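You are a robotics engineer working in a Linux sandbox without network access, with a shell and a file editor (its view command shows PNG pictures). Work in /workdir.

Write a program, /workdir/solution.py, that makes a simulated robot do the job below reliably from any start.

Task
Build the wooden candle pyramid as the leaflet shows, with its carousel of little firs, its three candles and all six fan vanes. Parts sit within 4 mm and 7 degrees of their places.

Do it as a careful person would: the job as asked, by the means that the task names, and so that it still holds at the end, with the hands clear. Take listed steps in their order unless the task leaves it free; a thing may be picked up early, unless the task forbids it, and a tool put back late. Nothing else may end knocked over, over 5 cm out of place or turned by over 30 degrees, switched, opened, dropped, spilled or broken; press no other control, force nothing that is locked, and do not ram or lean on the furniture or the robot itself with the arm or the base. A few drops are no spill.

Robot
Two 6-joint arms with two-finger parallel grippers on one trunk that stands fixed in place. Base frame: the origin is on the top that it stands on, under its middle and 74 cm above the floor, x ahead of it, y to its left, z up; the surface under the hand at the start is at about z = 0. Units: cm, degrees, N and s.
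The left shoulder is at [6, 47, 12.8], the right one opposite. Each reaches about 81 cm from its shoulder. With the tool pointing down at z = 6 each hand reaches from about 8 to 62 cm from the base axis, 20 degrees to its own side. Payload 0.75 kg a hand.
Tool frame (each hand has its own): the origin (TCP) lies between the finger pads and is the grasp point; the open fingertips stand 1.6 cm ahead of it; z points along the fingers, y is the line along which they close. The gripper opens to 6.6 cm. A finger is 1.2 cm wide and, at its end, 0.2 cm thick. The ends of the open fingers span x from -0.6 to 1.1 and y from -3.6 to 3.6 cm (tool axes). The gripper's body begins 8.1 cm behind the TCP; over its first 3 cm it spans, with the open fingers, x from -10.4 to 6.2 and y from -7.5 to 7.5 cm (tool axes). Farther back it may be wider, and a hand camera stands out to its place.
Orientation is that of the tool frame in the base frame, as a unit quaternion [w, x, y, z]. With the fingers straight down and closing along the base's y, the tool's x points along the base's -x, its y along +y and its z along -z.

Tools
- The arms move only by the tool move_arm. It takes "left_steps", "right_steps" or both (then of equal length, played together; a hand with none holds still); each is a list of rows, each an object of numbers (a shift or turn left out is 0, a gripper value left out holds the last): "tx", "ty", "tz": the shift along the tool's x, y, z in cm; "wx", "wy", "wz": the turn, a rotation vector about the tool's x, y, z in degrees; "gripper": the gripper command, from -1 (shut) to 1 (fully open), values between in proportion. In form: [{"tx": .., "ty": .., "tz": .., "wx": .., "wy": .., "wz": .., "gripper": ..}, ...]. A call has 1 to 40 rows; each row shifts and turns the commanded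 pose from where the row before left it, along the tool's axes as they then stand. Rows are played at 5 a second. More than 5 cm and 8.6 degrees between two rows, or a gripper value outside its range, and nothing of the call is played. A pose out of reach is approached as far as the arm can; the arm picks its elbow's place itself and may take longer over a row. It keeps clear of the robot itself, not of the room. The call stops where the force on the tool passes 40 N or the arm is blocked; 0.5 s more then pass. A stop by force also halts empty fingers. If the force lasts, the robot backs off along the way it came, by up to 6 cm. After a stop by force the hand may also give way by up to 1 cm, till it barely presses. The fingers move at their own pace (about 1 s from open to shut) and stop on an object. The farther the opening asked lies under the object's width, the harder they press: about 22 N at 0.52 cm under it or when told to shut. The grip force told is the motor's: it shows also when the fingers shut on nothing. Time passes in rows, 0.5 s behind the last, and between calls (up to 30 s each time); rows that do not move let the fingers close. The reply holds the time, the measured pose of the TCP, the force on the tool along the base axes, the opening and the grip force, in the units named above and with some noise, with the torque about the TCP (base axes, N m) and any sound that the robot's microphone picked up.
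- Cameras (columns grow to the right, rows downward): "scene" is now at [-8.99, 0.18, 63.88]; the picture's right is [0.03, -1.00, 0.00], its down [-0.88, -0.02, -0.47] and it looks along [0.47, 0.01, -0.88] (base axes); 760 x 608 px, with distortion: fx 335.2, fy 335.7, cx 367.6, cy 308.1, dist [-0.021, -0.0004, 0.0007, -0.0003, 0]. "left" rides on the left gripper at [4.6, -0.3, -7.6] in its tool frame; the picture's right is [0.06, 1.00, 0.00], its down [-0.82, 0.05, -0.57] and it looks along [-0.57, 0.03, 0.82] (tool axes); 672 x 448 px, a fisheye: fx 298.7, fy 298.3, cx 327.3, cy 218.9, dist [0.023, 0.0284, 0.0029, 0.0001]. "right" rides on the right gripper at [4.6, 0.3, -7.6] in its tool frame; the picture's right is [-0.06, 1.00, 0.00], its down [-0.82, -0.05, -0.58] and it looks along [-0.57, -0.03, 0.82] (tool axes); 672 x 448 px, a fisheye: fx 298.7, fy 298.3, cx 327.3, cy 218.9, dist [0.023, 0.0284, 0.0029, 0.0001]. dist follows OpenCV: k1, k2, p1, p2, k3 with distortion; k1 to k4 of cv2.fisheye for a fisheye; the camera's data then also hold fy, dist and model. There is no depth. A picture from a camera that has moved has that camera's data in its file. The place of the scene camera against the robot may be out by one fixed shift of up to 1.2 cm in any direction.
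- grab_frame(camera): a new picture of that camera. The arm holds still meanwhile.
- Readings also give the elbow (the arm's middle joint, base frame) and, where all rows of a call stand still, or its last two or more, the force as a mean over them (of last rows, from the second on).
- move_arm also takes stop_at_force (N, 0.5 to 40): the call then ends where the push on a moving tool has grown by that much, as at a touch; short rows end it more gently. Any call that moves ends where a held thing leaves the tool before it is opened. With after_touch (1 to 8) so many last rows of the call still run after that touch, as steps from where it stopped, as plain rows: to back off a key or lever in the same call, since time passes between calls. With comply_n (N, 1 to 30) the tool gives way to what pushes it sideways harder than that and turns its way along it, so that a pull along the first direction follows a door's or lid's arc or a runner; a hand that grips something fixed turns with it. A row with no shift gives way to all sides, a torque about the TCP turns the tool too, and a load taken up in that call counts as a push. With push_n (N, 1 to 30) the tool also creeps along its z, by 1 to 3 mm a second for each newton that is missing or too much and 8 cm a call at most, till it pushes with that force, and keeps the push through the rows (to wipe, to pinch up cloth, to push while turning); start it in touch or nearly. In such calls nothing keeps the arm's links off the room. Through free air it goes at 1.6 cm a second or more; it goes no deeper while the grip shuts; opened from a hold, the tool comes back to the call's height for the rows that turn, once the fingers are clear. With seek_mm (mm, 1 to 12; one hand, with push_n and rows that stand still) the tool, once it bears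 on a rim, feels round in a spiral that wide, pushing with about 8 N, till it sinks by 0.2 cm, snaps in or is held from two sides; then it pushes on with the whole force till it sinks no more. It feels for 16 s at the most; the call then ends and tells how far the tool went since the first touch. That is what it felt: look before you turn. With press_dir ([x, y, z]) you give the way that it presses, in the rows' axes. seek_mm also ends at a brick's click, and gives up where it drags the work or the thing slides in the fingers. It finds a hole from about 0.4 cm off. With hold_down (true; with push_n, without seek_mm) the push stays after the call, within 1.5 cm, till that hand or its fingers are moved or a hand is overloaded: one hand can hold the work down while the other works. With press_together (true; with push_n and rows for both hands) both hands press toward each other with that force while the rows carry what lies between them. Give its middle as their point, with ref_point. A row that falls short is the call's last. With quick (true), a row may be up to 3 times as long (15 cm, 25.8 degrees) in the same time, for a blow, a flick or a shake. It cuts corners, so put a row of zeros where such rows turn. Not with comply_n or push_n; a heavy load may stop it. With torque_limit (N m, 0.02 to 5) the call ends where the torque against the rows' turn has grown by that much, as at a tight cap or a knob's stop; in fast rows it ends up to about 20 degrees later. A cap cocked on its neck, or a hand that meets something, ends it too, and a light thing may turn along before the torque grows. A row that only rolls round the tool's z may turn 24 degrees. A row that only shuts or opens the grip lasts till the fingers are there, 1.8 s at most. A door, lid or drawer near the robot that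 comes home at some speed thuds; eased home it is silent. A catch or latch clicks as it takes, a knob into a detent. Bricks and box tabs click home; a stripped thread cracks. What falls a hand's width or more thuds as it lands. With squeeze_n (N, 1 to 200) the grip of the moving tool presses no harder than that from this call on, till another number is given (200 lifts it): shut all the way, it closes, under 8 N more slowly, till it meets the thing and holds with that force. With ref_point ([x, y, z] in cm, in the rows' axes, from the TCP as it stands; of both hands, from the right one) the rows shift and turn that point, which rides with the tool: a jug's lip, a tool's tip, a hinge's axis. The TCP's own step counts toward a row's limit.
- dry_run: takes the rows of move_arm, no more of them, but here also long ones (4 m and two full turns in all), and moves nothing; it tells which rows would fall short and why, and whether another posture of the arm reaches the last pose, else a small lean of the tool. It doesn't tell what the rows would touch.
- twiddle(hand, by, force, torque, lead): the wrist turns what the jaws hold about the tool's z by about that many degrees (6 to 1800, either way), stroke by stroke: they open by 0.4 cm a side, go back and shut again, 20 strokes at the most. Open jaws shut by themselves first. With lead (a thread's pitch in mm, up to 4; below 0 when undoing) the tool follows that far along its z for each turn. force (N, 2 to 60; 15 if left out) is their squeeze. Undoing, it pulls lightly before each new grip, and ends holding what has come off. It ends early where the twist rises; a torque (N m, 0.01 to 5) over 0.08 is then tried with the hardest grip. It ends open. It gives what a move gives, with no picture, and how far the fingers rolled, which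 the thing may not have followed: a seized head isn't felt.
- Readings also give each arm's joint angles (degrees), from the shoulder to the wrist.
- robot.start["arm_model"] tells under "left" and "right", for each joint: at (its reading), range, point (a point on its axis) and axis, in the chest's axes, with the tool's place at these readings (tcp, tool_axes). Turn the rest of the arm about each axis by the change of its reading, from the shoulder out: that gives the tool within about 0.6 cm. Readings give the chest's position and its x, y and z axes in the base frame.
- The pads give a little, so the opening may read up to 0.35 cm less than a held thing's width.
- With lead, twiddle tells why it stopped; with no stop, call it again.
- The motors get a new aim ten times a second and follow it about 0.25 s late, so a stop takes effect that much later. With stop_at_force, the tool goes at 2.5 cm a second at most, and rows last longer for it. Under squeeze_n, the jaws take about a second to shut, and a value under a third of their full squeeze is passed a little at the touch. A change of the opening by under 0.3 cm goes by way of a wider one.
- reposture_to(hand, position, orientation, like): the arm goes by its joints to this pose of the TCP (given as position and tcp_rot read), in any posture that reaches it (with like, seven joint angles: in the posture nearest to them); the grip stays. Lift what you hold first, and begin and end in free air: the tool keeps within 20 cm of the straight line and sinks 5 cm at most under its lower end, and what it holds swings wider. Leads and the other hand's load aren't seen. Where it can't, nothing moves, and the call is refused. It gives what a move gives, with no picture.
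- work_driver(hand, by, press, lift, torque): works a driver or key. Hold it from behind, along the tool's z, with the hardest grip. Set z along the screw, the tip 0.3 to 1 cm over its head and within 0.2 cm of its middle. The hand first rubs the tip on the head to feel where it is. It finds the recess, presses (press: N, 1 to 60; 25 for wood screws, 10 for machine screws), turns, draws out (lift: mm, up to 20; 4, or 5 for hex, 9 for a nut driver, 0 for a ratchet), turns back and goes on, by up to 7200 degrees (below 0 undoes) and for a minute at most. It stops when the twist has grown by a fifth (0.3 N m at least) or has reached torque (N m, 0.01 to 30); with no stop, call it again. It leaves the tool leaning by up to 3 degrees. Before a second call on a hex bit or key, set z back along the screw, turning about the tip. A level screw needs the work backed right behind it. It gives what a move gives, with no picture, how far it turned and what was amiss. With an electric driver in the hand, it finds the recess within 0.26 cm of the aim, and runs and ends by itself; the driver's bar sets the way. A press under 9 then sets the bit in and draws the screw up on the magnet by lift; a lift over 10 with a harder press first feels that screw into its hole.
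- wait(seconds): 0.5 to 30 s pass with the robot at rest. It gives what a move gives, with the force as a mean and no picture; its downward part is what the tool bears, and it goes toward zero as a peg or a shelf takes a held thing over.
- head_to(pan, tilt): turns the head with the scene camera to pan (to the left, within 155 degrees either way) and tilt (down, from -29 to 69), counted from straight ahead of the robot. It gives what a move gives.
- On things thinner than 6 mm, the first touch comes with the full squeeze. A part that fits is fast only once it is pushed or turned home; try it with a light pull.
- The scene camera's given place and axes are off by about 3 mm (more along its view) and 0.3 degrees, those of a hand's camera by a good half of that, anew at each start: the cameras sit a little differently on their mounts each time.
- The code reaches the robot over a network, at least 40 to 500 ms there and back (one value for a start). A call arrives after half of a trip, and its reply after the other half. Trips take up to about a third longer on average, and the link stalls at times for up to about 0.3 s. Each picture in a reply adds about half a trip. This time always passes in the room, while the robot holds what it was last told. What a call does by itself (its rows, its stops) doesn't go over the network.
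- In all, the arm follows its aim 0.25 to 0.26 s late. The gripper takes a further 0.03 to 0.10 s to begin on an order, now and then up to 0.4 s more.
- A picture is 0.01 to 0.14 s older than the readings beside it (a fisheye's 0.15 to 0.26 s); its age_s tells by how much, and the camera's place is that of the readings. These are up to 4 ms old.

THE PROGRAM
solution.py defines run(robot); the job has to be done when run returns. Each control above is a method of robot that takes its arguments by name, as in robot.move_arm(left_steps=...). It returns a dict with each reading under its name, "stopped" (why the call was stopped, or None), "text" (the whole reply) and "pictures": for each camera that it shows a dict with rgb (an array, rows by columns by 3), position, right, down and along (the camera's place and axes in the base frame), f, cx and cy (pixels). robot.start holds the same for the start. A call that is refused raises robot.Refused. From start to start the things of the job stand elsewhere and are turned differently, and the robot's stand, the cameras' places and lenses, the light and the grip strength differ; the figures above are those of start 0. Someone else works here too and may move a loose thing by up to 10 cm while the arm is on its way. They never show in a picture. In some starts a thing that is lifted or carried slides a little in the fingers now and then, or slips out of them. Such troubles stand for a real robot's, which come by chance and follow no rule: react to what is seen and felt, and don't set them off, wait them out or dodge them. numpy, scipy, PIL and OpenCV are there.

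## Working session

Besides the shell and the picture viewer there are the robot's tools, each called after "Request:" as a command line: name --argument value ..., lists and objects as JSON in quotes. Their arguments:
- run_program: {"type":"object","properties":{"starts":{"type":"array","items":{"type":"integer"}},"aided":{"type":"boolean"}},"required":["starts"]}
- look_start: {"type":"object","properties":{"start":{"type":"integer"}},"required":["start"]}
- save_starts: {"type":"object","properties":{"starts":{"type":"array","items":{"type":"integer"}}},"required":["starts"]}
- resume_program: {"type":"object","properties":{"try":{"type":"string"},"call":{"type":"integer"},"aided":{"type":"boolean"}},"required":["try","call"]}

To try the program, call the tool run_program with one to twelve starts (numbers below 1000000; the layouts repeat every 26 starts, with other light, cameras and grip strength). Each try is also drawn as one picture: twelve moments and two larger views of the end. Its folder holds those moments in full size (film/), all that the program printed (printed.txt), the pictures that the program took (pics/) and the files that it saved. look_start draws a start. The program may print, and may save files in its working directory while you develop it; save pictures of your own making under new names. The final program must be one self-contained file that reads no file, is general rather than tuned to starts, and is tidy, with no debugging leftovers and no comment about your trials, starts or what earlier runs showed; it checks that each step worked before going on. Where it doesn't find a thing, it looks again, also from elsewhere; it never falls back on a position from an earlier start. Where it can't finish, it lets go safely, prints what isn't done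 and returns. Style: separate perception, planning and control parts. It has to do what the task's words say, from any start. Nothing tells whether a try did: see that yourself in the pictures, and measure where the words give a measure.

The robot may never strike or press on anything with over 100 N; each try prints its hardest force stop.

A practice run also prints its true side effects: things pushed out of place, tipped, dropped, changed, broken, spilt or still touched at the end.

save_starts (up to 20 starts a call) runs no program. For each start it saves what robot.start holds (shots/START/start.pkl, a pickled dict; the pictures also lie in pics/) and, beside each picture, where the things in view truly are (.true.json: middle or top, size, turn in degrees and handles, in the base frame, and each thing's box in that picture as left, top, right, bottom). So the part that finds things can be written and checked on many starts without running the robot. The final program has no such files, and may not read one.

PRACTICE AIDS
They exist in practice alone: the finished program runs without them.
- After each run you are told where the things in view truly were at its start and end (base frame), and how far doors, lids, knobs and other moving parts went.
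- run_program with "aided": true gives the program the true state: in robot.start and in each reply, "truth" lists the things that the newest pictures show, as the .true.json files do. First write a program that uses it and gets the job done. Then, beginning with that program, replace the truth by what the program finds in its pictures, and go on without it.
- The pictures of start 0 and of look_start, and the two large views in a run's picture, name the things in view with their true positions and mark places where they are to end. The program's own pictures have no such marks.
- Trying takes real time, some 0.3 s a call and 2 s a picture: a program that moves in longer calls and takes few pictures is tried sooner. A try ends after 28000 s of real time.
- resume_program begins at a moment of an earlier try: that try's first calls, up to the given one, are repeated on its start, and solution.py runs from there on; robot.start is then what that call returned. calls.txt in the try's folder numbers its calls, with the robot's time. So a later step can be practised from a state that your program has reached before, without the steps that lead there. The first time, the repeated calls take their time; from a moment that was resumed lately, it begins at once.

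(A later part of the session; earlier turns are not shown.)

```bash
cd /workdir; cat src/30_view* src/35_search*
```

```text
# ======================================================================================
# Perception 3: pictures, and fitting shapes to their edges
# ======================================================================================

EDGE_NOISE = 0.7        # px, of one edge sample
EDGE_SPACING = 3.0      # px between the samples along an edge


class View:
    """One picture with its lens, the chain that places it, and the things that it may show."""

    def __init__(self, picture, chain, trim=None):
        self.rgb = np.asarray(picture['rgb'])
        self.smooth = cv2.GaussianBlur(self.rgb.astype(np.float32), (0, 0), 0.6)
        self.white = white_of(self.rgb)
        self.focal = np.array([picture['f'], picture.get('fy', picture['f'])], float)
        self.centre = np.array([picture['cx'], picture['cy']], float)
        self.dist = np.asarray(picture.get('dist', np.zeros(5)), float)
        self.fisheye = picture.get('model') == 'fisheye'
        self.size = np.array(self.rgb.shape[1::-1])
        self.chain, self.trim = chain, trim     # the trim is the link that is this picture's own
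        self.things = {}        # thing -> (shape, chain) at the time of the picture

    @property
    def pose(self):
        return chain_pose(self.chain)

    def add(self, thing):
        self.things[thing] = thing.shape, thing.chain

    def lens(self, local):
        """Pixels of points that are given in the camera's axes."""
        k = self.dist
        if self.fisheye:
            radius = np.maximum(np.hypot(local[:, 0], local[:, 1]), 1e-9)
            theta = np.arctan2(radius, local[:, 2])
            t = theta ** 2
            bent = theta * (1 + t * (k[0] + t * (k[1] + t * (k[2] + t * k[3]))))
            return local[:, :2] * (bent / radius)[:, None] * self.focal + self.centre
        a, b = np.clip(local[:, :2] / np.maximum(local[:, 2:], 1e-3), -2.5, 2.5).T
        t = a * a + b * b
        gain = 1 + t * (k[0] + t * (k[1] + t * k[4]))
        flat = np.c_[a * gain + 2 * k[2] * a * b + k[3] * (t + 2 * a * a),
                     b * gain + k[2] * (t + 2 * b * b) + 2 * k[3] * a * b]
        return flat * self.focal + self.centre

    def project(self, points):
        return self.lens(apply(inverse(self.pose), np.atleast_2d(points)))

    def rays(self, pixels):
        """The directions in the room along which these pixels look."""
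        pixels = np.atleast_2d(np.asarray(pixels, float))
        flat = (pixels - self.centre) / self.focal
        for _ in range(8):
            if self.fisheye:
                theta = np.linalg.norm(flat, axis=1, keepdims=True)
                local = np.c_[flat * np.sinc(theta / np.pi), np.cos(theta)]
            else:
                local = np.c_[flat, np.ones(len(flat))]
            flat = flat + 0.85 * (pixels - self.lens(local)) / self.focal
        return unit(local) @ self.pose[:3, :3].T

    def on_level(self, pixels, z):
        """Where these pixels' rays meet the level plane at height z."""
        eye, rays = self.pose[:3, 3], self.rays(pixels)
        return eye + rays * ((z - eye[2]) / np.minimum(rays[:, 2:], -1e-3))

    def inside(self, pixels, border=4):
        within = ((pixels > border) & (pixels < self.size - 1 - border)).all(1)
        if self.fisheye:
            within &= np.linalg.norm(pixels - self.centre, axis=1) < 0.5 * self.size[0] - border
        return within

    def colours(self, pixels):
        """Colours at an array (rows, columns, 2) of pixel positions."""
        return cv2.remap(self.smooth, pixels.astype(np.float32), None, cv2.INTER_LINEAR,
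                         borderMode=cv2.BORDER_REPLICATE)

    def unhidden(self, points, owner=None, ignored=()):
        """Which points in the room lie in the picture with nothing known before them."""
        eye = self.pose[:3, 3]
        seen = self.inside(self.project(points))
        for thing, (shape, chain) in self.things.items():
            if seen.any() and thing not in ignored:
                back = inverse(chain_pose(chain))
                grow = -0.01 if thing is owner else thing.halo
                seen[seen] = ~shape.hides(apply(back, eye), apply(back, points[seen]), grow)
        return seen


class Outline:
    """The edges of one thing as one view should show them."""

    def __init__(self, view, thing):
        self.view, self.thing = view, thing
        shape, self.chain = view.things[thing]
        place, camera = chain_pose(self.chain), view.pose
        points, tangents, outward, paints = shape.edges_from(apply(inverse(place), camera[:3, 3]))
        points = apply(place, points)
        local = apply(inverse(camera), points)
        pixels = view.lens(local)
        slopes = np.stack([(view.lens(local + 0.01 * axis) - pixels) / 0.01
                           for axis in camera[:3, :3]], axis=2)
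        along = np.einsum('nij,nj->ni', slopes, tangents @ place[:3, :3].T)
        share = np.minimum(np.linalg.norm(along, axis=1) / EDGE_SPACING, 1)
        keep = np.diff(np.floor(np.cumsum(share)), prepend=0) > 0
        keep[keep] = view.unhidden(points[keep], thing)
        normals = unit(along[keep] @ [[0, 1], [-1, 0]])
        slopes, outward = slopes[keep], outward[keep] @ place[:3, :3].T
        normals[np.einsum('ni,nij,nj->n', normals, slopes, outward) < 0] *= -1
        self.points, self.pixels, self.normals = points[keep], pixels[keep], normals
        self.paints, self.crease = paints[keep], ~outward.any(1)
        self.slopes = np.einsum('ni,nij->nj', normals, slopes)

    def __len__(self):
        return len(self.points)

    def evidence(self, reach, shift=(0, 0)):
        """Offsets along the normals, with the contrast and an edge's likelihood at each."""
        offsets = np.arange(-reach - 2, reach + 2.1, 0.5)
        spots = self.pixels[:, None] + shift + offsets[:, None] * self.normals[:, None]
        aside = (self.normals @ [[0, 1], [-1, 0]])[:, None]
        strip = sum(self.view.colours(spots + s * aside) for s in (-1, 0, 1)) / 3
        inner, outer = strip[:, :-8], strip[:, 8:]
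        change = strip[:, 5:-3] - strip[:, 3:-5]
        contrast = np.linalg.norm(change, axis=2)
        relative = contrast / (strip[:, 4:-4].mean(2) + 40)
        likely = relative ** 2 / (relative ** 2 + 0.045 ** 2)
        hole = self.paints == HOLE
        likely[hole] *= change[hole].sum(2) > 0
        own = paint_match(inner / self.view.white, self.paints[:, None])
        other = paint_match(outer / self.view.white, self.paints[:, None])
        fits = np.where(self.crease[:, None], 0.7 * np.minimum(own, other), own * (1 - 0.3 * other))
        likely[~hole] *= 0.15 + 0.85 * fits[~hole]
        return offsets[4:-4], contrast, likely

    def candidates(self, reach):
        """For each sample, the offsets of the edges near it and their likelihoods."""
        offsets, contrast, likely = self.evidence(reach + 0.5)
        before, here, after = contrast[:, :-2], contrast[:, 1:-1], contrast[:, 2:]
        peak = (here >= before) & (here > after)
        strongest = maximum_filter1d(here, 11, axis=1)
        fine = 0.25 * (before - after) / np.minimum(before - 2 * here + after, -1e-6)
        return (offsets[1:-1] + np.where(peak, fine, 0),
                likely[:, 1:-1] * peak * np.sqrt(here / (strongest + 1e-6)))

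    def jacobian(self, links):
        """How each sample moves along its normal when the free links are nudged."""
        result = np.zeros((len(self), 6 * len(links)))
        for chain, sign in ((self.chain, 1), (self.view.chain, -1)):
            frame = np.eye(4)
            for link in chain:
                frame = frame @ link.pose
                if link in links:
                    i = 6 * links.index(link)
                    lever = np.cross(self.points - frame[:3, 3], self.slopes) * RAD
                    result[:, i:i + 3] += sign * self.slopes @ frame[:3, :3]
                    result[:, i + 3:i + 6] += sign * lever @ frame[:3, :3]
        return result

    def support(self):
        """From 0 to 1: how well the picture bears out the outline where it is now."""
        if len(self) < 6:
            return 0.0
        offsets, likely = self.candidates(2)
        best = (likely * np.exp(-0.5 * (offsets / 1.0) ** 2)).max(1)
        return float(np.average(best, weights=np.where(self.crease, 0.2, 1)))


def fit(sights, links, reaches=(6, 3, 2)):
    """Adjust the links till the outlines of the sights (view, thing) lie on edges.

    Returns the information matrix of the result, priors included.
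    """
    prior = block_diag(*[link.info for link in links])
    info = prior
    for reach in reaches:
        outlines = [o for o in (Outline(*sight) for sight in sights) if len(o)]
        if not outlines:
            break
        offsets, likely = map(np.vstack, zip(*[o.candidates(reach) for o in outlines]))
        jacobian = np.vstack([o.jacobian(links) for o in outlines])
        strain = np.concatenate([step_between(link.mean, link.pose) for link in links])
        step = np.zeros(len(strain))
        for width in np.geomspace(0.6 * reach, max(0.2 * reach, 0.6), 8):
            misses = offsets - (jacobian @ step)[:, None]
            votes = likely * np.exp(-0.5 * (misses / width) ** 2)
            total = votes.sum(1) + 1e-9
            weighted = jacobian.T * (total / (total + 0.15) / max(EDGE_NOISE, 0.5 * width) ** 2)
            info = prior + weighted @ jacobian
            pull = weighted @ ((votes * offsets).sum(1) / total)
            step = np.linalg.solve(info, pull - prior @ strain)
        for link, own in zip(links, step.reshape(-1, 6)):
            link.pose = nudged(link.pose, own)
    return info


def slide_search(sights, reach):
    """The shift in the picture, of up to reach px, that lays these outlines best on edges."""
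    outlines = [Outline(*sight) for sight in sights]
    view = sights[0][0]
    pixels, normals, paints = (np.concatenate([getattr(o, name)[~o.crease] for o in outlines])
                               for name in ('pixels', 'normals', 'paints'))
    if len(pixels) < 8:
        return np.zeros(2), 0.0
    few = slice(None, None, len(pixels) // 150 + 1)
    pixels, normals, paints = pixels[few, None], normals[few, None], paints[few, None]

    def scores(shifts, gap):
        inner = view.colours(pixels + shifts - gap * normals)
        outer = view.colours(pixels + shifts + gap * normals)
        relative = np.linalg.norm(outer - inner, axis=2) / ((inner + outer).mean(2) / 2 + 40)
        edge = relative ** 2 / (relative ** 2 + 0.12 ** 2)
        own = paint_match(inner / view.white, paints)
        other = paint_match(outer / view.white, paints)
        fits = np.where(paints == HOLE, (outer - inner).sum(2) > 0, own * (1 - 0.3 * other))
        return (edge * (0.15 + 0.85 * fits)).mean(0)

    best = np.zeros(2)
    for span, pitch in ((reach, max(2.0, reach / 12)), (max(2.0, reach / 12), 1.0)):
        steps = np.arange(-np.ceil(span / pitch), np.ceil(span / pitch) + 1) * pitch
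        shifts = best + np.array(list(product(steps, steps)))
        score = scores(shifts, max(1.3, 0.8 * pitch))
        best = shifts[np.argmax(score * (1 - 0.1 * (shifts ** 2).sum(1) / reach ** 2))]
    return best, float(score.max())


def capture(sights, links, reach):
    """Bring outlines that are up to reach px off near enough to their edges for a fit."""
    shift, score = slide_search(sights, reach)
    if score > 0:
        outlines = [Outline(*sight) for sight in sights]
        jacobian = np.vstack([o.jacobian(links) for o in outlines])
        wanted = np.concatenate([o.normals @ shift for o in outlines])
        weight = 10 / len(wanted)
        prior = block_diag(*[link.info for link in links])
        step = np.linalg.solve(prior + weight * jacobian.T @ jacobian, weight * jacobian.T @ wanted)
        for link, own in zip(links, step.reshape(-1, 6)):
            link.pose = nudged(link.pose, own)
    return score
# ======================================================================================
# Perception 4: the things on the table, and finding them in a picture
# ======================================================================================

ZONE = np.array([(-6, -37), (73, 55)])      # the part of the table that is searched
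ON_TABLE = (0.5, 0.5, 0.03, 0.6, 0.6, 10)   # sigmas of a pose, along and about the room's axes
PROPPED = (0.5, 0.5, 0.4, 12, 12, 12)
FLAT = (0.3, 0.3, 0.01, 0.02, 0.02, 2)
PADS = pose((0.33, 0, 1))                   # where the fingers hold, in the tool's axes
IN_HAND = (0.25, 0.03, 0.25, 1, 6, 1)       # sigmas of a held part, along and about those axes


class Thing:
    """A thing and what is believed of its pose, relative to what bears or holds it."""

    halo = 0.05
    meant_for = None        # the socket that it was picked up for

    def __init__(self, kind, where, spread=ON_TABLE, host=None, socket=None):
        self.kind = kind
        self.put(where, spread, host, socket)

    def put(self, where, spread, host=None, socket=None, about=None):
        """Believe it to be at this pose in the room, to within sigmas in the room's or given axes."""
        self.host, self.socket, self.spread = host, socket, spread
        if about is None:
            about = pose(apply(where, min(socket.travel, 2) / 2 * Z if socket else 0 * Z))
        self.link = Link(inverse(host.pose) @ where if host else where,
                         covariance(spread, about, where))

    @property
    def shape(self):
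        return self.kind.shape

    @property
    def chain(self):
        return (self.host.chain if self.host else []) + [self.link]

    @property
    def pose(self):
        return chain_pose(self.chain)

    @property
    def middle(self):
        return apply(self.pose, self.shape.middle)

    @property
    def cloud(self):
        return apply(self.pose, self.kind.cloud)


def in_zone(points):
    return ((points[:, :2] > ZONE[0]) & (points[:, :2] < ZONE[1])).all(1)


def seated(host, socket):
    """A new part that sits home in a socket."""
    return Thing(socket.kind, host.pose @ socket.pose @ socket.droop, socket.spread, host, socket)


def patches(view, shape, place):
    """The outlines of a shape's solids and holes in a view: (height, paint, polygon)."""
    facing = (view.pose[:3, 3] - apply(place, shape.middle)) @ place[:3, 2] > 0
    groups = list(zip(shape.corners, shape.paints)) + [(rim, HOLE) for rim in shape.holes if facing]
    points = apply(place, np.vstack([corners for corners, _ in groups]))
    pixels = np.clip(view.project(points), -2000, 3000).astype(np.float32)
    ahead = apply(inverse(view.pose), points)[:, 2] > 0.5
    ends = np.cumsum([len(corners) for corners, _ in groups])
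    spans = [slice(end - len(corners), end) for (corners, _), end in zip(groups, ends)]
    return [(points[span, 2].max() + 0.05 * (paint == HOLE), paint, cv2.convexHull(pixels[span])[:, 0])
            for (_, paint), span in zip(groups, spans) if ahead[span].all()]


def painted(all_patches, size, origin=(0, 0)):
    """An image of the patches' paints, with 255 where there is none."""
    image = np.full((size[1], size[0]), 255, np.uint8)
    for _, paint, polygon in sorted(all_patches, key=lambda patch: patch[0]):
        cv2.fillConvexPoly(image, np.round((polygon - origin) * 16).astype(np.int32), paint, 8, 4)
    return image


def grown(mask, pixels):
    disc = cv2.getStructuringElement(cv2.MORPH_ELLIPSE, (2 * pixels + 1,) * 2)
    return cv2.dilate(mask.astype(np.uint8), disc) > 0


def clash(a, b):
    """Whether two things would have to share their space."""
    return (b.shape.distances(apply(inverse(b.pose), a.cloud[::5])) < -0.1).mean() > 0.12 or (
        a.kind is b.kind and np.linalg.norm(a.middle - b.middle) < 1.5)


class Search:
    """Finds things in a view, by the colours that its known things do not account for."""

    def __init__(self, view):
        self.view = view
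        self.matches, self.drawn, self.scores = {}, {}, {}

    def match(self, paint):
        """From 0 to 1 for each pixel: how much it looks like this material."""
        if paint not in self.matches:
            if paint == HOLE:
                grey = self.view.smooth.mean(2)
                around = cv2.morphologyEx(grey, cv2.MORPH_CLOSE,
                                          np.ones((25, 25) if self.view.fisheye else (7, 7)))
                match = np.clip(6 * (around - grey) / (around + 20) - 0.3, 0, 1)
            else:
                match = paint_match(self.view.smooth / self.view.white, paint)
            if paint == BEECH:
                match *= np.interp((self.view.smooth / self.view.white).mean(2), (0.42, 0.55), (0.48, 1))
            self.matches[paint] = match.astype(np.float32)
        return self.matches[paint]

    def evidence(self, kind):
        """For each of a kind's materials, an image from -1 (not it) to 1 (it, unaccounted for)."""
        view = self.view
        for thing, (shape, chain) in view.things.items():
            if thing not in self.drawn:
                self.drawn[thing] = patches(view, shape, chain_pose(chain))
        known = painted([patch for thing in view.things for patch in self.drawn[thing]
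                         if patch[1] != FELT], view.size)
        accounted = (known == CLUTTER) | (known == BLACK) | (self.match(BLACK) - self.match(FELT) > 0.3)
        for paint in {NAVY, GREEN} - {kind.paint}:
            accounted |= grown(self.match(paint) - self.match(FELT) > 0.4, 1)
        for paint in set(np.unique(known)) - {255, CLUTTER, BLACK}:
            accounted |= grown(known == paint, 2 + 2 * view.fisheye) & (self.match(paint) > 0.3)
        return {paint: np.where(accounted, np.float32(-0.1), 2 * self.match(paint) - 1)
                for paint in kind.shape.paints} | {HOLE: (2 * self.match(HOLE) - 1) * (known == 255)}

    def seeds(self, kind, maps):
        """The patches of the picture that may be such a thing: (middle, half size)."""
        mask = (maps[kind.paint] > 0).astype(np.uint8)
        if kind is DISC:
            mask = grown((maps[HOLE] > 0) & (cv2.blur(mask * 1.0, (25, 25)) > 0.75), 5)
        else:
            mask = cv2.morphologyEx(mask, cv2.MORPH_OPEN, np.ones((2, 2)))
        _, _, stats, middles = cv2.connectedComponentsWithStats(mask.astype(np.uint8))
        spots = self.view.on_level(middles, 1)
        areas = stats[:, 4] * (np.linalg.norm(spots - self.view.pose[:3, 3], axis=1)
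                               / self.view.focal[0]) ** 2
        full = np.prod(np.sort(np.ptp(kind.cloud, axis=0))[1:])
        wanted = in_zone(spots) & (areas > 0.05 * full * (kind is not DISC)) & (areas < 12 * full)
        wanted[0] = False
        return [(middles[i], stats[i, 2:4] / 2) for i in np.argsort(-areas) if wanted[i]][:30]

    def slide(self, kind, where, maps, reach):
        """Shift a pose over the table, by up to reach px, to where the colours suit it best."""
        own = patches(self.view, kind.shape, where)
        corners = np.vstack([polygon for _, _, polygon in own])
        rim = int(np.clip(0.05 * np.ptp(corners, axis=0).max(), 2, 8))
        origin = np.floor(corners.min(0)).astype(int) - rim - 1
        size = np.ceil(corners.max(0)).astype(int) + rim + 2 - origin
        if size.max() > 700:
            return -1.0, where
        sketch = painted(own, size, origin)
        body = sketch != 255
        ring = grown(body, rim + 1) & ~grown(body, 1)
        reach = np.broadcast_to(reach, 2).astype(int)
        crop = np.float32([[1, 0, reach[0] - origin[0]], [0, 1, reach[1] - origin[1]]])
        scores = 0
        for paint in set(np.unique(sketch)) - {255}:
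            weights = (sketch == paint) / body.sum()
            if paint == HOLE:
                weights *= (0.5 if kind is DISC else 0.15) / weights.sum()
            if paint == kind.paint:
                weights = 0.7 * weights - 0.3 * ring / ring.sum()
            region = cv2.warpAffine(maps[paint], crop, (size + 2 * reach).tolist(),
                                    flags=cv2.INTER_NEAREST)
            scores = scores + cv2.matchTemplate(region, weights.astype(np.float32), cv2.TM_CCORR)
        _, score, _, best = cv2.minMaxLoc(scores)
        middle = apply(where, kind.shape.middle)
        target = self.view.on_level(self.view.project(middle) + best - reach, middle[2])[0]
        return score, shifted(where, target - middle)

    def guesses(self, kind, maps, seed, rests):
        """The best few poses for a thing at a seed, as (score, pose, its sigmas)."""
        middle, half = seed
        best = []
        for rest, spread in rests:
            tried = []
            span = kind.symmetry if rest[2, 2] > 0.999 else 360
            for yaw in np.arange(0, max(span, 1), 10 if kind in LEAFLET else 6):
                where = turn(yaw * Z) @ rest
                centre = apply(where, kind.shape.middle)
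                where = shifted(where, self.view.on_level(middle, centre[2])[0] - centre)
                tried.append(self.slide(kind, where, maps, np.minimum(half, 60) + 3))
            best += [(*self.slide(kind, where, maps, 4), spread)
                     for _, where in sorted(tried, key=lambda guess: -guess[0])[:2]]
        return [guess for guess in best if guess[0] > max(0.1, max(g[0] for g in best) - 0.2)]

    def judge(self, thing, maps):
        """Fit a supposed thing to the edges, and score how well edges and colours suit it."""
        self.view.add(thing)
        fit([(self.view, thing)], [thing.link], (5, 3, 2))
        edges = Outline(self.view, thing).support()
        del self.view.things[thing]
        colours = self.slide(thing.kind, thing.pose, maps, 0)[0]
        unusual = not thing.socket and angle_between(thing.pose[2, :3], thing.kind.rests[0][2, :3]) > 20
        self.scores[thing] = (min(edges + colours, 0.3 + 3 * colours, 0.2 + 3 * edges)
                              - 0.12 * unusual - 0.12 * (thing.spread is PROPPED))
        return self.scores[thing]

    def accept(self, thing, least):
        """Add a supposed thing to the view if it has room and the picture bears it out."""
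        others = [t for t in self.view.things if isinstance(t, Thing) and t is not thing.host]
        if (self.judge(thing, self.evidence(thing.kind)) > least
                and not any(clash(thing, other) for other in others)):
            self.view.add(thing)
        return thing in self.view.things

    def find(self, kind, count=1):
        """Up to count new things of a kind that lie about on the table."""
        rests = [(rest, ON_TABLE if kind in LEAFLET else FLAT) for rest in kind.rests]
        if kind is FIR:
            rests += [(lying(0.75, 63), PROPPED)]
        maps = self.evidence(kind)
        hopefuls = [Thing(kind, where, spread) for seed in self.seeds(kind, maps) * (count > 0)
                    for _, where, spread in self.guesses(kind, maps, seed, rests)]
        found, least = [], 0.35 if kind in RACKS else 0.7
        for thing in sorted(hopefuls, key=lambda thing: -self.judge(thing, maps)):
            if len(found) < count and self.scores[thing] > least and self.accept(thing, least):
                found.append(thing)
        return found + (self.find(kind, count - len(found)) if 0 < len(found) < count else [])

    def find_racked(self, kind):
        """A rack with the parts that stand in it, the rack turned the way that suits best."""
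        groups = [[]]
        for rack in self.find(kind):
            del self.view.things[rack]
            for yaw in (0, 180):
                group = [Thing(kind, rack.pose @ turn(yaw * Z), FLAT)]
                self.accept(group[0], -9)
                group += [part for part in (seated(group[0], socket) for socket in kind.sockets)
                          if self.accept(part, 0.7 if part.kind in (FIR, VANE) else -0.5)]
                groups.append(group)
                for thing in group:
                    self.view.things.pop(thing, None)
        best = max(groups, key=lambda group: sum(max(self.scores[t] - 0.4, 0) for t in group))
        for thing in best:
            self.view.add(thing)
        return best

    def find_mat(self):
        """The mat and what stands round it."""
        grid = np.stack(np.meshgrid(*map(np.arange, *ZONE), [0], indexing='ij'), -1)[:, :, 0]
        pixels = self.view.project(grid.reshape(-1, 3)).reshape(*grid.shape[:2], 2)
        colours = self.view.colours(pixels) / self.view.white
        cover = cv2.blur(paint_match(colours, FELT) - paint_match(colours, WHITE), (73, 35),
                         borderType=cv2.BORDER_CONSTANT)
        if cover.max() < 0.2:
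            return []
        mat = Thing(MAT, pose(grid.reshape(-1, 3)[cover.argmax()]), (1, 1, *FLAT[2:]))
        self.view.add(mat)
        fit([(self.view, mat)], [mat.link], (8, 5, 3))
        surroundings = Thing(SURROUNDINGS, mat.pose, FLAT, mat)
        self.view.add(surroundings)
        return [mat, surroundings]
```

```bash
cd /workdir; cat src/40_world* src/60_arm*
```

```text
# ======================================================================================
# Perception 5: the world as the cameras have shown it
# ======================================================================================

TRIM_SPREAD = (0.15, 0.15, 0.15, 0.3, 0.3, 0.3)     # what calibration leaves of a hand's error
SEEN = 0.3                                          # the least support of a thing that is there
GOOD = 0.52                                         # the support of a thing that is well fitted
EVERYTHING = (MAT, BASE, *RACKS, YOKE, HUB, FIR, VANE, PILLAR, SPINDLE, DISC, CANDLE)


def camera_pose(picture):
    axes = np.column_stack([picture['right'], picture['down'], picture['along']])
    return pose(picture['position'], Rotation.from_matrix(axes).as_matrix())


def lineage(thing):
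    """A thing and the things that bear it."""
    return [thing] + lineage(thing.host) if isinstance(thing, Thing) else []


def turns(thing):
    return bool(thing.socket and thing.socket.turns)


def is_held(thing):
    return bool(thing.host) and not isinstance(thing.host, Thing)


def support(sights):
    """From 0 to 1: how well the pictures bear out these sights (view, thing) on the whole."""
    outlines = [Outline(*sight) for sight in sights]
    return sum(o.support() * len(o) for o in outlines) / max(sum(map(len, outlines)), 1)


def appraise(sights):
    """How much edge these sights explain beyond chance, and those that are poorly borne out."""
    marks = [(len(o), o.support()) for o in (Outline(*sight) for sight in sights)]
    return (sum(count * (mark - SEEN) for count, mark in marks if count > 5),
            [sight for sight, (count, mark) in zip(sights, marks) if count > 20 and mark < GOOD])


def snapshot(links):
    return {link: (link.pose, link.mean) for link in links}


def restore(state):
    for link in state:
        link.pose, link.mean = state[link]


def exposure(view, thing):
    """The share of a thing that a view should show."""
    return view.unhidden(thing.cloud[::len(thing.kind.cloud) // 60 + 1], ignored=[thing]).mean()


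class World:
    """All known things, and how far the pyramid has got."""

    def __init__(self):
        self.things = [Thing(TRUNK, np.eye(4))]

    def of(self, *kinds):
        return [thing for thing in self.things if thing.kind in kinds]

    def on(self, *hosts):
        return [thing for thing in self.things if thing.host in hosts]

    def built(self, *kinds):
        return [thing for thing in self.of(*kinds) if lineage(thing)[-1].kind is BASE]

    def spare(self, *kinds):
        return [thing for thing in self.of(*kinds) if thing not in self.built(*kinds)]

    def vacancies(self, kind):
        """The pyramid's empty sockets for a kind, as (host, socket)."""
        return [(host, socket) for host in self.built(BASE, *LEAFLET)
                for socket in host.kind.sockets if socket.kind is kind
                and not any(thing.socket is socket for thing in self.things)]

    def to_do(self):
        """The kinds that the pyramid still lacks, in the leaflet's order."""
        return [kind for kind, count in LEAFLET.items() if len(self.built(kind)) < count]

    def missing(self, kind):
        return LEAFLET.get(kind, 1) - len(self.of(kind))

    def forget(self, thing):
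        self.things = [other for other in self.things if thing not in lineage(other)]


class Measurement:
    """Fits things, all that bears them, and the cameras, to views of one moment."""

    def __init__(self, world, views, things):
        self.world, self.views, self.things = world, views, things
        self.family = list(dict.fromkeys(member for thing in things for member in lineage(thing)))
        self.riders = [thing for thing in world.on(*filter(turns, self.family))]
        self.frame = [thing for thing in self.family if thing not in self.riders]
        self.trims = [view.trim for view in views]
        self.links = [thing.link for thing in self.frame] + self.trims
        self.all_links = self.links + [thing.link for thing in self.riders]
        self.sights = list(product(views, self.frame + self.riders))

    def aim(self, view, reach):
        """Lay a view on the things that stand still."""
        still = dict.fromkeys(self.world.of(BASE, MAT, *RACKS) + [
            thing for thing in self.frame if thing.host and not is_held(thing)])
        capture(list(product([view], still)), [view.trim], reach)
        fit(list(product([view], still)), [view.trim], (5, 3))

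    def refine(self):
        fit(list(product(self.views, self.frame)), self.links, (6, 3))
        if self.riders:
            fit(self.sights, self.links, (8, 4))
        fit(self.sights, self.all_links, (3, 2))

    def spins(self, rotor):
        """The turns of the disc or the hub at which its holes and its parts seem to be."""
        riders = {thing.socket: thing for thing in self.world.on(rotor)}
        angles = np.arange(-180, 180, 2.0) * (1 if riders else rotor.kind.symmetry / 360)
        places, scores = np.array([rotor.pose @ turn(angle * Z) for angle in angles]), 0
        for view in self.views:
            search = Search(view)
            for socket in rotor.kind.sockets:
                mark, paint = ((socket.kind.shape.middle, socket.kind.paint)
                               if socket in riders else ((socket.travel + 0.1) * Z, HOLE))
                points = (places @ socket.pose @ pose(mark))[:, :3, 3]
                column, row = np.clip(view.project(points).round().astype(int), 0, view.size - 1).T
                scores += (search.match(paint)[row, column] - 0.5) * view.unhidden(points, rotor, riders.values())
        scores = gaussian_filter1d(scores, 1.5, mode='wrap') - np.abs(angles) / 150
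        peaks = np.nonzero(scores == maximum_filter1d(scores, 9, mode='wrap'))[0]
        return angles[peaks[np.argsort(-scores[peaks])[:6]]]

    def doubts(self, view, thing):
        """Tries out, one at each turn, the reasons why a view may not bear a thing out."""
        thing = thing.host if thing in self.riders else thing
        link, own = thing.link, [(view, member) for member in [thing] + self.riders * turns(thing)]
        if turns(thing):
            for spin in (-6, 6, *self.spins(thing)):
                link.pose, link.mean = link.pose @ turn(spin * Z), link.mean @ turn(spin * Z)
                yield
        elif thing in self.things:
            for swivel in (0, -7, 7, -15, 15, -26, 26) if is_held(thing) else (0,):
                link.pose, link.mean = pivot(PADS[:3, 3], swivel * Y) @ (link.pose, link.mean)
                yield capture(own, [link], 22)
        yield capture(own, [view.trim], 16)

    def run(self, reach):
        for view in self.views:
            self.aim(view, reach)
        for thing in self.things:
            if not thing.host and thing.kind is not BASE:
                capture([(self.views[0], thing)], [thing.link], reach)
        self.refine()
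        (merit, poor), best, tried = appraise(self.sights), snapshot(self.all_links), set()
        while untried := [sight for sight in poor if self.subject(sight) not in tried]:
            sight, start = untried[0], best
            tried.add(self.subject(sight))
            for _ in self.doubts(*sight):
                self.refine()
                result = appraise(self.sights)
                if result[0] > merit + 5:
                    (merit, poor), best = result, snapshot(self.all_links)
                if self.subject(sight) not in map(self.subject, poor):
                    break
                restore(start)
            restore(best)
        self.adopt()

    def subject(self, sight):
        view, thing = sight
        return thing.host if thing in self.riders else thing if turns(thing) else sight

    def adopt(self):
        """Expect each thing where it is now, in so far as it is free to move."""
        for thing in self.frame:
            link = thing.link
            if is_held(thing):
                slid = step_between(PADS, link.pose @ inverse(link.mean) @ PADS) * (1, 0, 1, 0, 1, 0)
                link.mean = nudged(PADS, slid) @ inverse(PADS) @ link.mean
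            elif turns(thing):
                link.mean = nearest_twin(link.mean, link.pose, ROUND)
            elif not thing.host:
                link.mean = link.pose


class Eyes:
    """Takes pictures and keeps the world up to date with them."""

    def __init__(self, robot, arms, world):
        self.robot, self.arms, self.world = robot, arms, world
        self.head_error = Link(np.eye(4), (0.7, 0.7, 0.7, 0.3, 0.3, 0.3))

    def look(self, arm=None):
        """A new view from an arm's camera, or from the head's."""
        name = arm.side if arm else 'scene'
        reply = self.robot.grab_frame(camera=name)
        picture = reply['pictures'][name]
        self.arms[0].readings.update(reply)
        if arm:
            trim, before = Link(np.eye(4), TRIM_SPREAD), arm.trim
            trim.pose, arm.trim = before.pose, trim
            view = View(picture, arm.chain + [arm.mount], trim)
        else:
            trim = Link(np.eye(4), 0.2 * np.array(TRIM_SPREAD))
            view = View(picture, [Link(camera_pose(picture)), self.head_error, trim], trim)
        for thing in self.world.things + self.arms:
            view.add(thing)
        return view

    def discover(self, view, kinds=EVERYTHING):
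        """Search a view for those things of these kinds that the world still lacks."""
        search = Search(view)
        for kind in kinds:
            if self.world.missing(kind) > 0:
                self.world.things += (search.find_mat() if kind is MAT else
                                      search.find_racked(kind) if kind in RACKS else
                                      search.find(kind, self.world.missing(kind)))

    def landmarks(self):
        return self.world.of(BASE, YOKE, HUB, MAT, *RACKS)

    def register(self, arm, view, first):
        """Fit an arm's joint offsets to a new view; to its first one, also the camera's mount."""
        offsets, sights = arm.kin.offsets, [(view, thing) for thing in self.landmarks()]
        if first:
            capture([(view, arm)], [arm.mount], 14)
            fit([(view, arm)], [arm.mount], (6, 4, 2))
        before, results = [link.pose for link in offsets], []
        for roll in (0, -4, 4, -8, 8) if first else (0,):
            for link, value in zip(offsets, before):
                link.pose = value
            offsets[5].pose = offsets[5].pose @ turn(roll * Z)
            capture(sights, offsets, 50 if first else 26)
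            fit(sights, offsets, (10, 6, 3))
            results.append((support(sights), [link.pose for link in offsets]))
        score, values = max(results, key=lambda result: result[0])
        for link, value in zip(offsets, values if score > SEEN else before):
            link.pose = value
        return score > SEEN

    def calibrate(self, views):
        """Adjust the joints' offsets, the cameras and the landmarks to all these views at once."""
        links = [thing.link for thing in self.landmarks()] + [view.trim for view in views]
        sights = [(view, thing) for view in views for thing in self.landmarks()]
        for arm in self.arms:
            links += arm.kin.offsets + [arm.mount]
            sights += [(view, arm) for view in views if arm.mount in view.chain][:2]
        fit(sights, links + [self.head_error], (4, 3, 2))
        for arm in self.arms:
            arm.kin.adopt_offsets()
        for thing in self.landmarks():
            thing.link.mean = thing.link.pose

    def measure(self, views, things, reach=12):
        """Refine the poses of things in views of one moment; gives their supports."""
        Measurement(self.world, views, things).run(reach)
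        return [support([(view, thing) for view in views]) for thing in things]

    def confirm(self, view, thing):
        """Find a thing again in a view, in whatever way and place it now lies there."""
        self.measure([view], [thing], 14 if view.fisheye else 5)
        del view.things[thing]
        search = Search(view)
        score = search.judge(thing, search.evidence(thing.kind))
        if not thing.socket and score < 1.35:
            for other in search.find(thing.kind):
                del view.things[other]
                if search.scores[other] > score:
                    score = search.scores[other]
                    thing.put(nearest_twin(other.pose, thing.pose, thing.kind.symmetry), other.spread)
        view.add(thing)
        if score > 0.6:
            self.measure([view], [thing], 4)
        return score > 0.6 or bool(thing.socket) and support([(view, thing)]) > SEEN

    def review(self, view):
        """Check all that a view shows well against the world, and search it for what is lacking."""
        sights = [(view, thing) for thing in self.landmarks()]
        capture(sights, [view.trim], 8)
        fit(sights, [view.trim])
        for thing in self.world.of(BASE, *RACKS, *LEAFLET):
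            if (thing in self.world.things and exposure(view, thing) > 0.7
                    and support([(view, thing)]) < SEEN and not self.confirm(view, thing)):
                self.world.forget(thing)
        for thing in set(view.things) - {*self.world.things, *self.arms}:
            del view.things[thing]
        self.discover(view)
# ======================================================================================
# Control 1: one arm
# ======================================================================================

JOINT_NUDGE = np.array([0.4, 0.4, 0.4, 1.0, 1.0, 1.0])      # the least turn that a joint repeats well
PAD_GIVE = 0.12         # by how much the opening reads less than a held part's width
EMPTY = 0.15            # the opening under which the fingers hold nothing


class Setback(Exception):
    """A step did not work out and has to be planned anew."""


class Arm:
    """One arm: what it reads, what it was last told, and its ways of moving."""

    halo = 0.12

    def __init__(self, robot, side, readings):
        self.robot, self.side, self.readings = robot, side, readings
        start = robot.start
        self.kin = Kinematics(start['arm_model'][side], start['chest position'])
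        self.trim = Link(np.eye(4), TRIM_SPREAD)
        self.aim = self.read
        self.mount = Link(inverse(self.read) @ camera_pose(start['pictures'][side]),
                          (0.25, 0.25, 0.25, 0.35, 0.35, 0.35))

    @property
    def read(self):
        axes = Rotation.from_quat(np.roll(self.readings[self.side + '_tcp_rot'], -1)).as_matrix()
        return pose(self.readings[self.side + '_position'], axes)

    @property
    def width(self):
        return self.readings[self.side + '_gripper_width']

    @property
    def joints(self):
        return self.kin.solve(self.pose)

    @property
    def chain(self):
        return self.kin.chain(self.kin.solve(self.read)) + [self.trim]

    @property
    def pose(self):
        return chain_pose(self.chain)

    @property
    def shape(self):
        return hand_shape(round(self.width, 2))

    def readings_for(self, joints):
        """What the joints would read with the hand truly in this posture."""
        return self.kin.solve(self.kin.forward(joints) @ inverse(self.trim.pose)) - self.kin.bias

    def lag(self, joints):
        """By how much friction holds each joint back; the shoulder's grows with the reach."""
        reach = np.linalg.norm((self.kin.forward(joints)[:3, 3] - self.kin.shoulder)[:2])
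        return np.array([0.25, 0.08 + 0.012 * reach, 0.45, 0.25, 0.22, 0.35])

    def send(self, aims, width=None):
        """Play one row for each aim, or more where a step is too long."""
        rows = []
        for aim in aims:
            step = step_between(self.aim, aim)
            pieces = int(max(np.linalg.norm(step[:3]) / 4.95, np.linalg.norm(step[3:]) / 8.5)) + 1
            for left in range(pieces, 0, -1):
                step = step_between(self.aim, aim) / left
                self.aim = nudged(self.aim, step)
                rows.append(dict(zip(('tx', 'ty', 'tz', 'wx', 'wy', 'wz'), step.round(5).tolist())))
        if width is not None:
            rows[len(rows) // 3]['gripper'] = float(np.clip(2 * width / OPEN - 1, -1, 1))
        for first in range(0, len(rows), 40):
            reply = self.robot.move_arm(**{self.side + '_steps': rows[first:first + 40]})
            self.readings.update(reply)
            if reply['stopped']:
                self.aim = self.read
                raise Setback(reply['stopped'])

    def follow(self, path, width=None, free=True):
        """Lead the joints along a path of true angles, each aimed ahead by what friction takes.

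        In free air, the error that remains is made up for in the moves that follow.
        """
        here = self.kin.solve(self.read)
        lead = np.clip((self.kin.solve(self.aim) - here) / self.lag(here), -1, 1)
        aims = []
        for joints in map(self.readings_for, path):
            lead = np.clip(lead + 5 * (joints - here) / JOINT_NUDGE, -1, 1)
            aims.append(self.kin.forward(joints + lead * self.lag(joints)))
            here = joints
        self.send(aims, width)
        if free:
            miss = here - self.kin.solve(self.read)
            self.aim = self.kin.forward(self.kin.solve(self.aim) - miss + np.clip(0.3 * miss, -0.2, 0.2))

    def line(self, goal, pace=1.0, start=None):
        """The path of a straight move, at so many cm a row."""
        start = self.pose if start is None else start
        step = step_between(start, goal)
        count = int(max(np.linalg.norm(step[:3]), np.linalg.norm(step[3:]) / 5) / pace) + 1
        return [self.kin.solve(nudged(start, step * i / count)) for i in range(1, count + 1)]

    def travel(self, waypoints, width=None):
        """Swing by the joints through waypoints, easing in and out at each."""
        path, here = [], self.joints
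        for joints in waypoints:
            cruise = max(int(np.ceil(duration(self.kin, here, joints) - 1.3)), 0)
            shares = np.cumsum([0.5] + [1] * cruise + [0.6, 0.2])
            path += [here + (joints - here) * share for share in shares / shares[-1]]
            here = joints
        self.trim = Link(np.eye(4), TRIM_SPREAD)
        self.follow(path + [here], width)
        if not near(self.pose, self.kin.forward(here), 2.5, 6):
            raise Setback(f'the {self.side} arm did not get there')

    def reach(self, goal, width=None, within=0.15):
        """Move straight to a pose nearby, and once more if friction left the hand off it."""
        for _ in range(2):
            self.follow(self.line(goal) + [self.kin.solve(goal)], width)
            if np.linalg.norm(goal[:3, 3] - self.pose[:3, 3]) < within:
                break

    def settle(self, goal, point, within, rounds=3):
        """Bring a point of the hand exactly over where it is at a goal pose, ready to go down.

        Joints that stick come to rest alike after like moves, so the same short approach is
        repeated with the last error taken off.
        """
        target = self.kin.solve(goal)
        ahead = self.kin.solve(shifted(goal, -Z)) - target
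        run_up = np.where(ahead < 0, -1, 1) * np.maximum(JOINT_NUDGE, 0.4 * np.abs(ahead))
        for _ in range(rounds):
            self.follow(self.line(self.kin.forward(target - run_up))
                        + [target - share * run_up for share in (1, 0.5, 0)])
            miss = apply(goal, point) - apply(self.pose, point)
            if np.hypot(*miss[:2]) < within and abs(miss[2]) < 0.25:
                break
        return miss

    def stir(self, centre):
        """Circle round a pose in a widening spiral, and come back to it."""
        self.follow([self.kin.solve(shifted(centre, polar(radius, 60 * i)))
                     for i, radius in enumerate([*np.linspace(0.15, 0.45, 12), 0, 0])], free=False)

    def shut(self):
        self.send([self.aim], 0)

    def let_go(self, width):
        """Stop pressing on anything, and then open to this width."""
        self.send([self.read] * 3, width)
```

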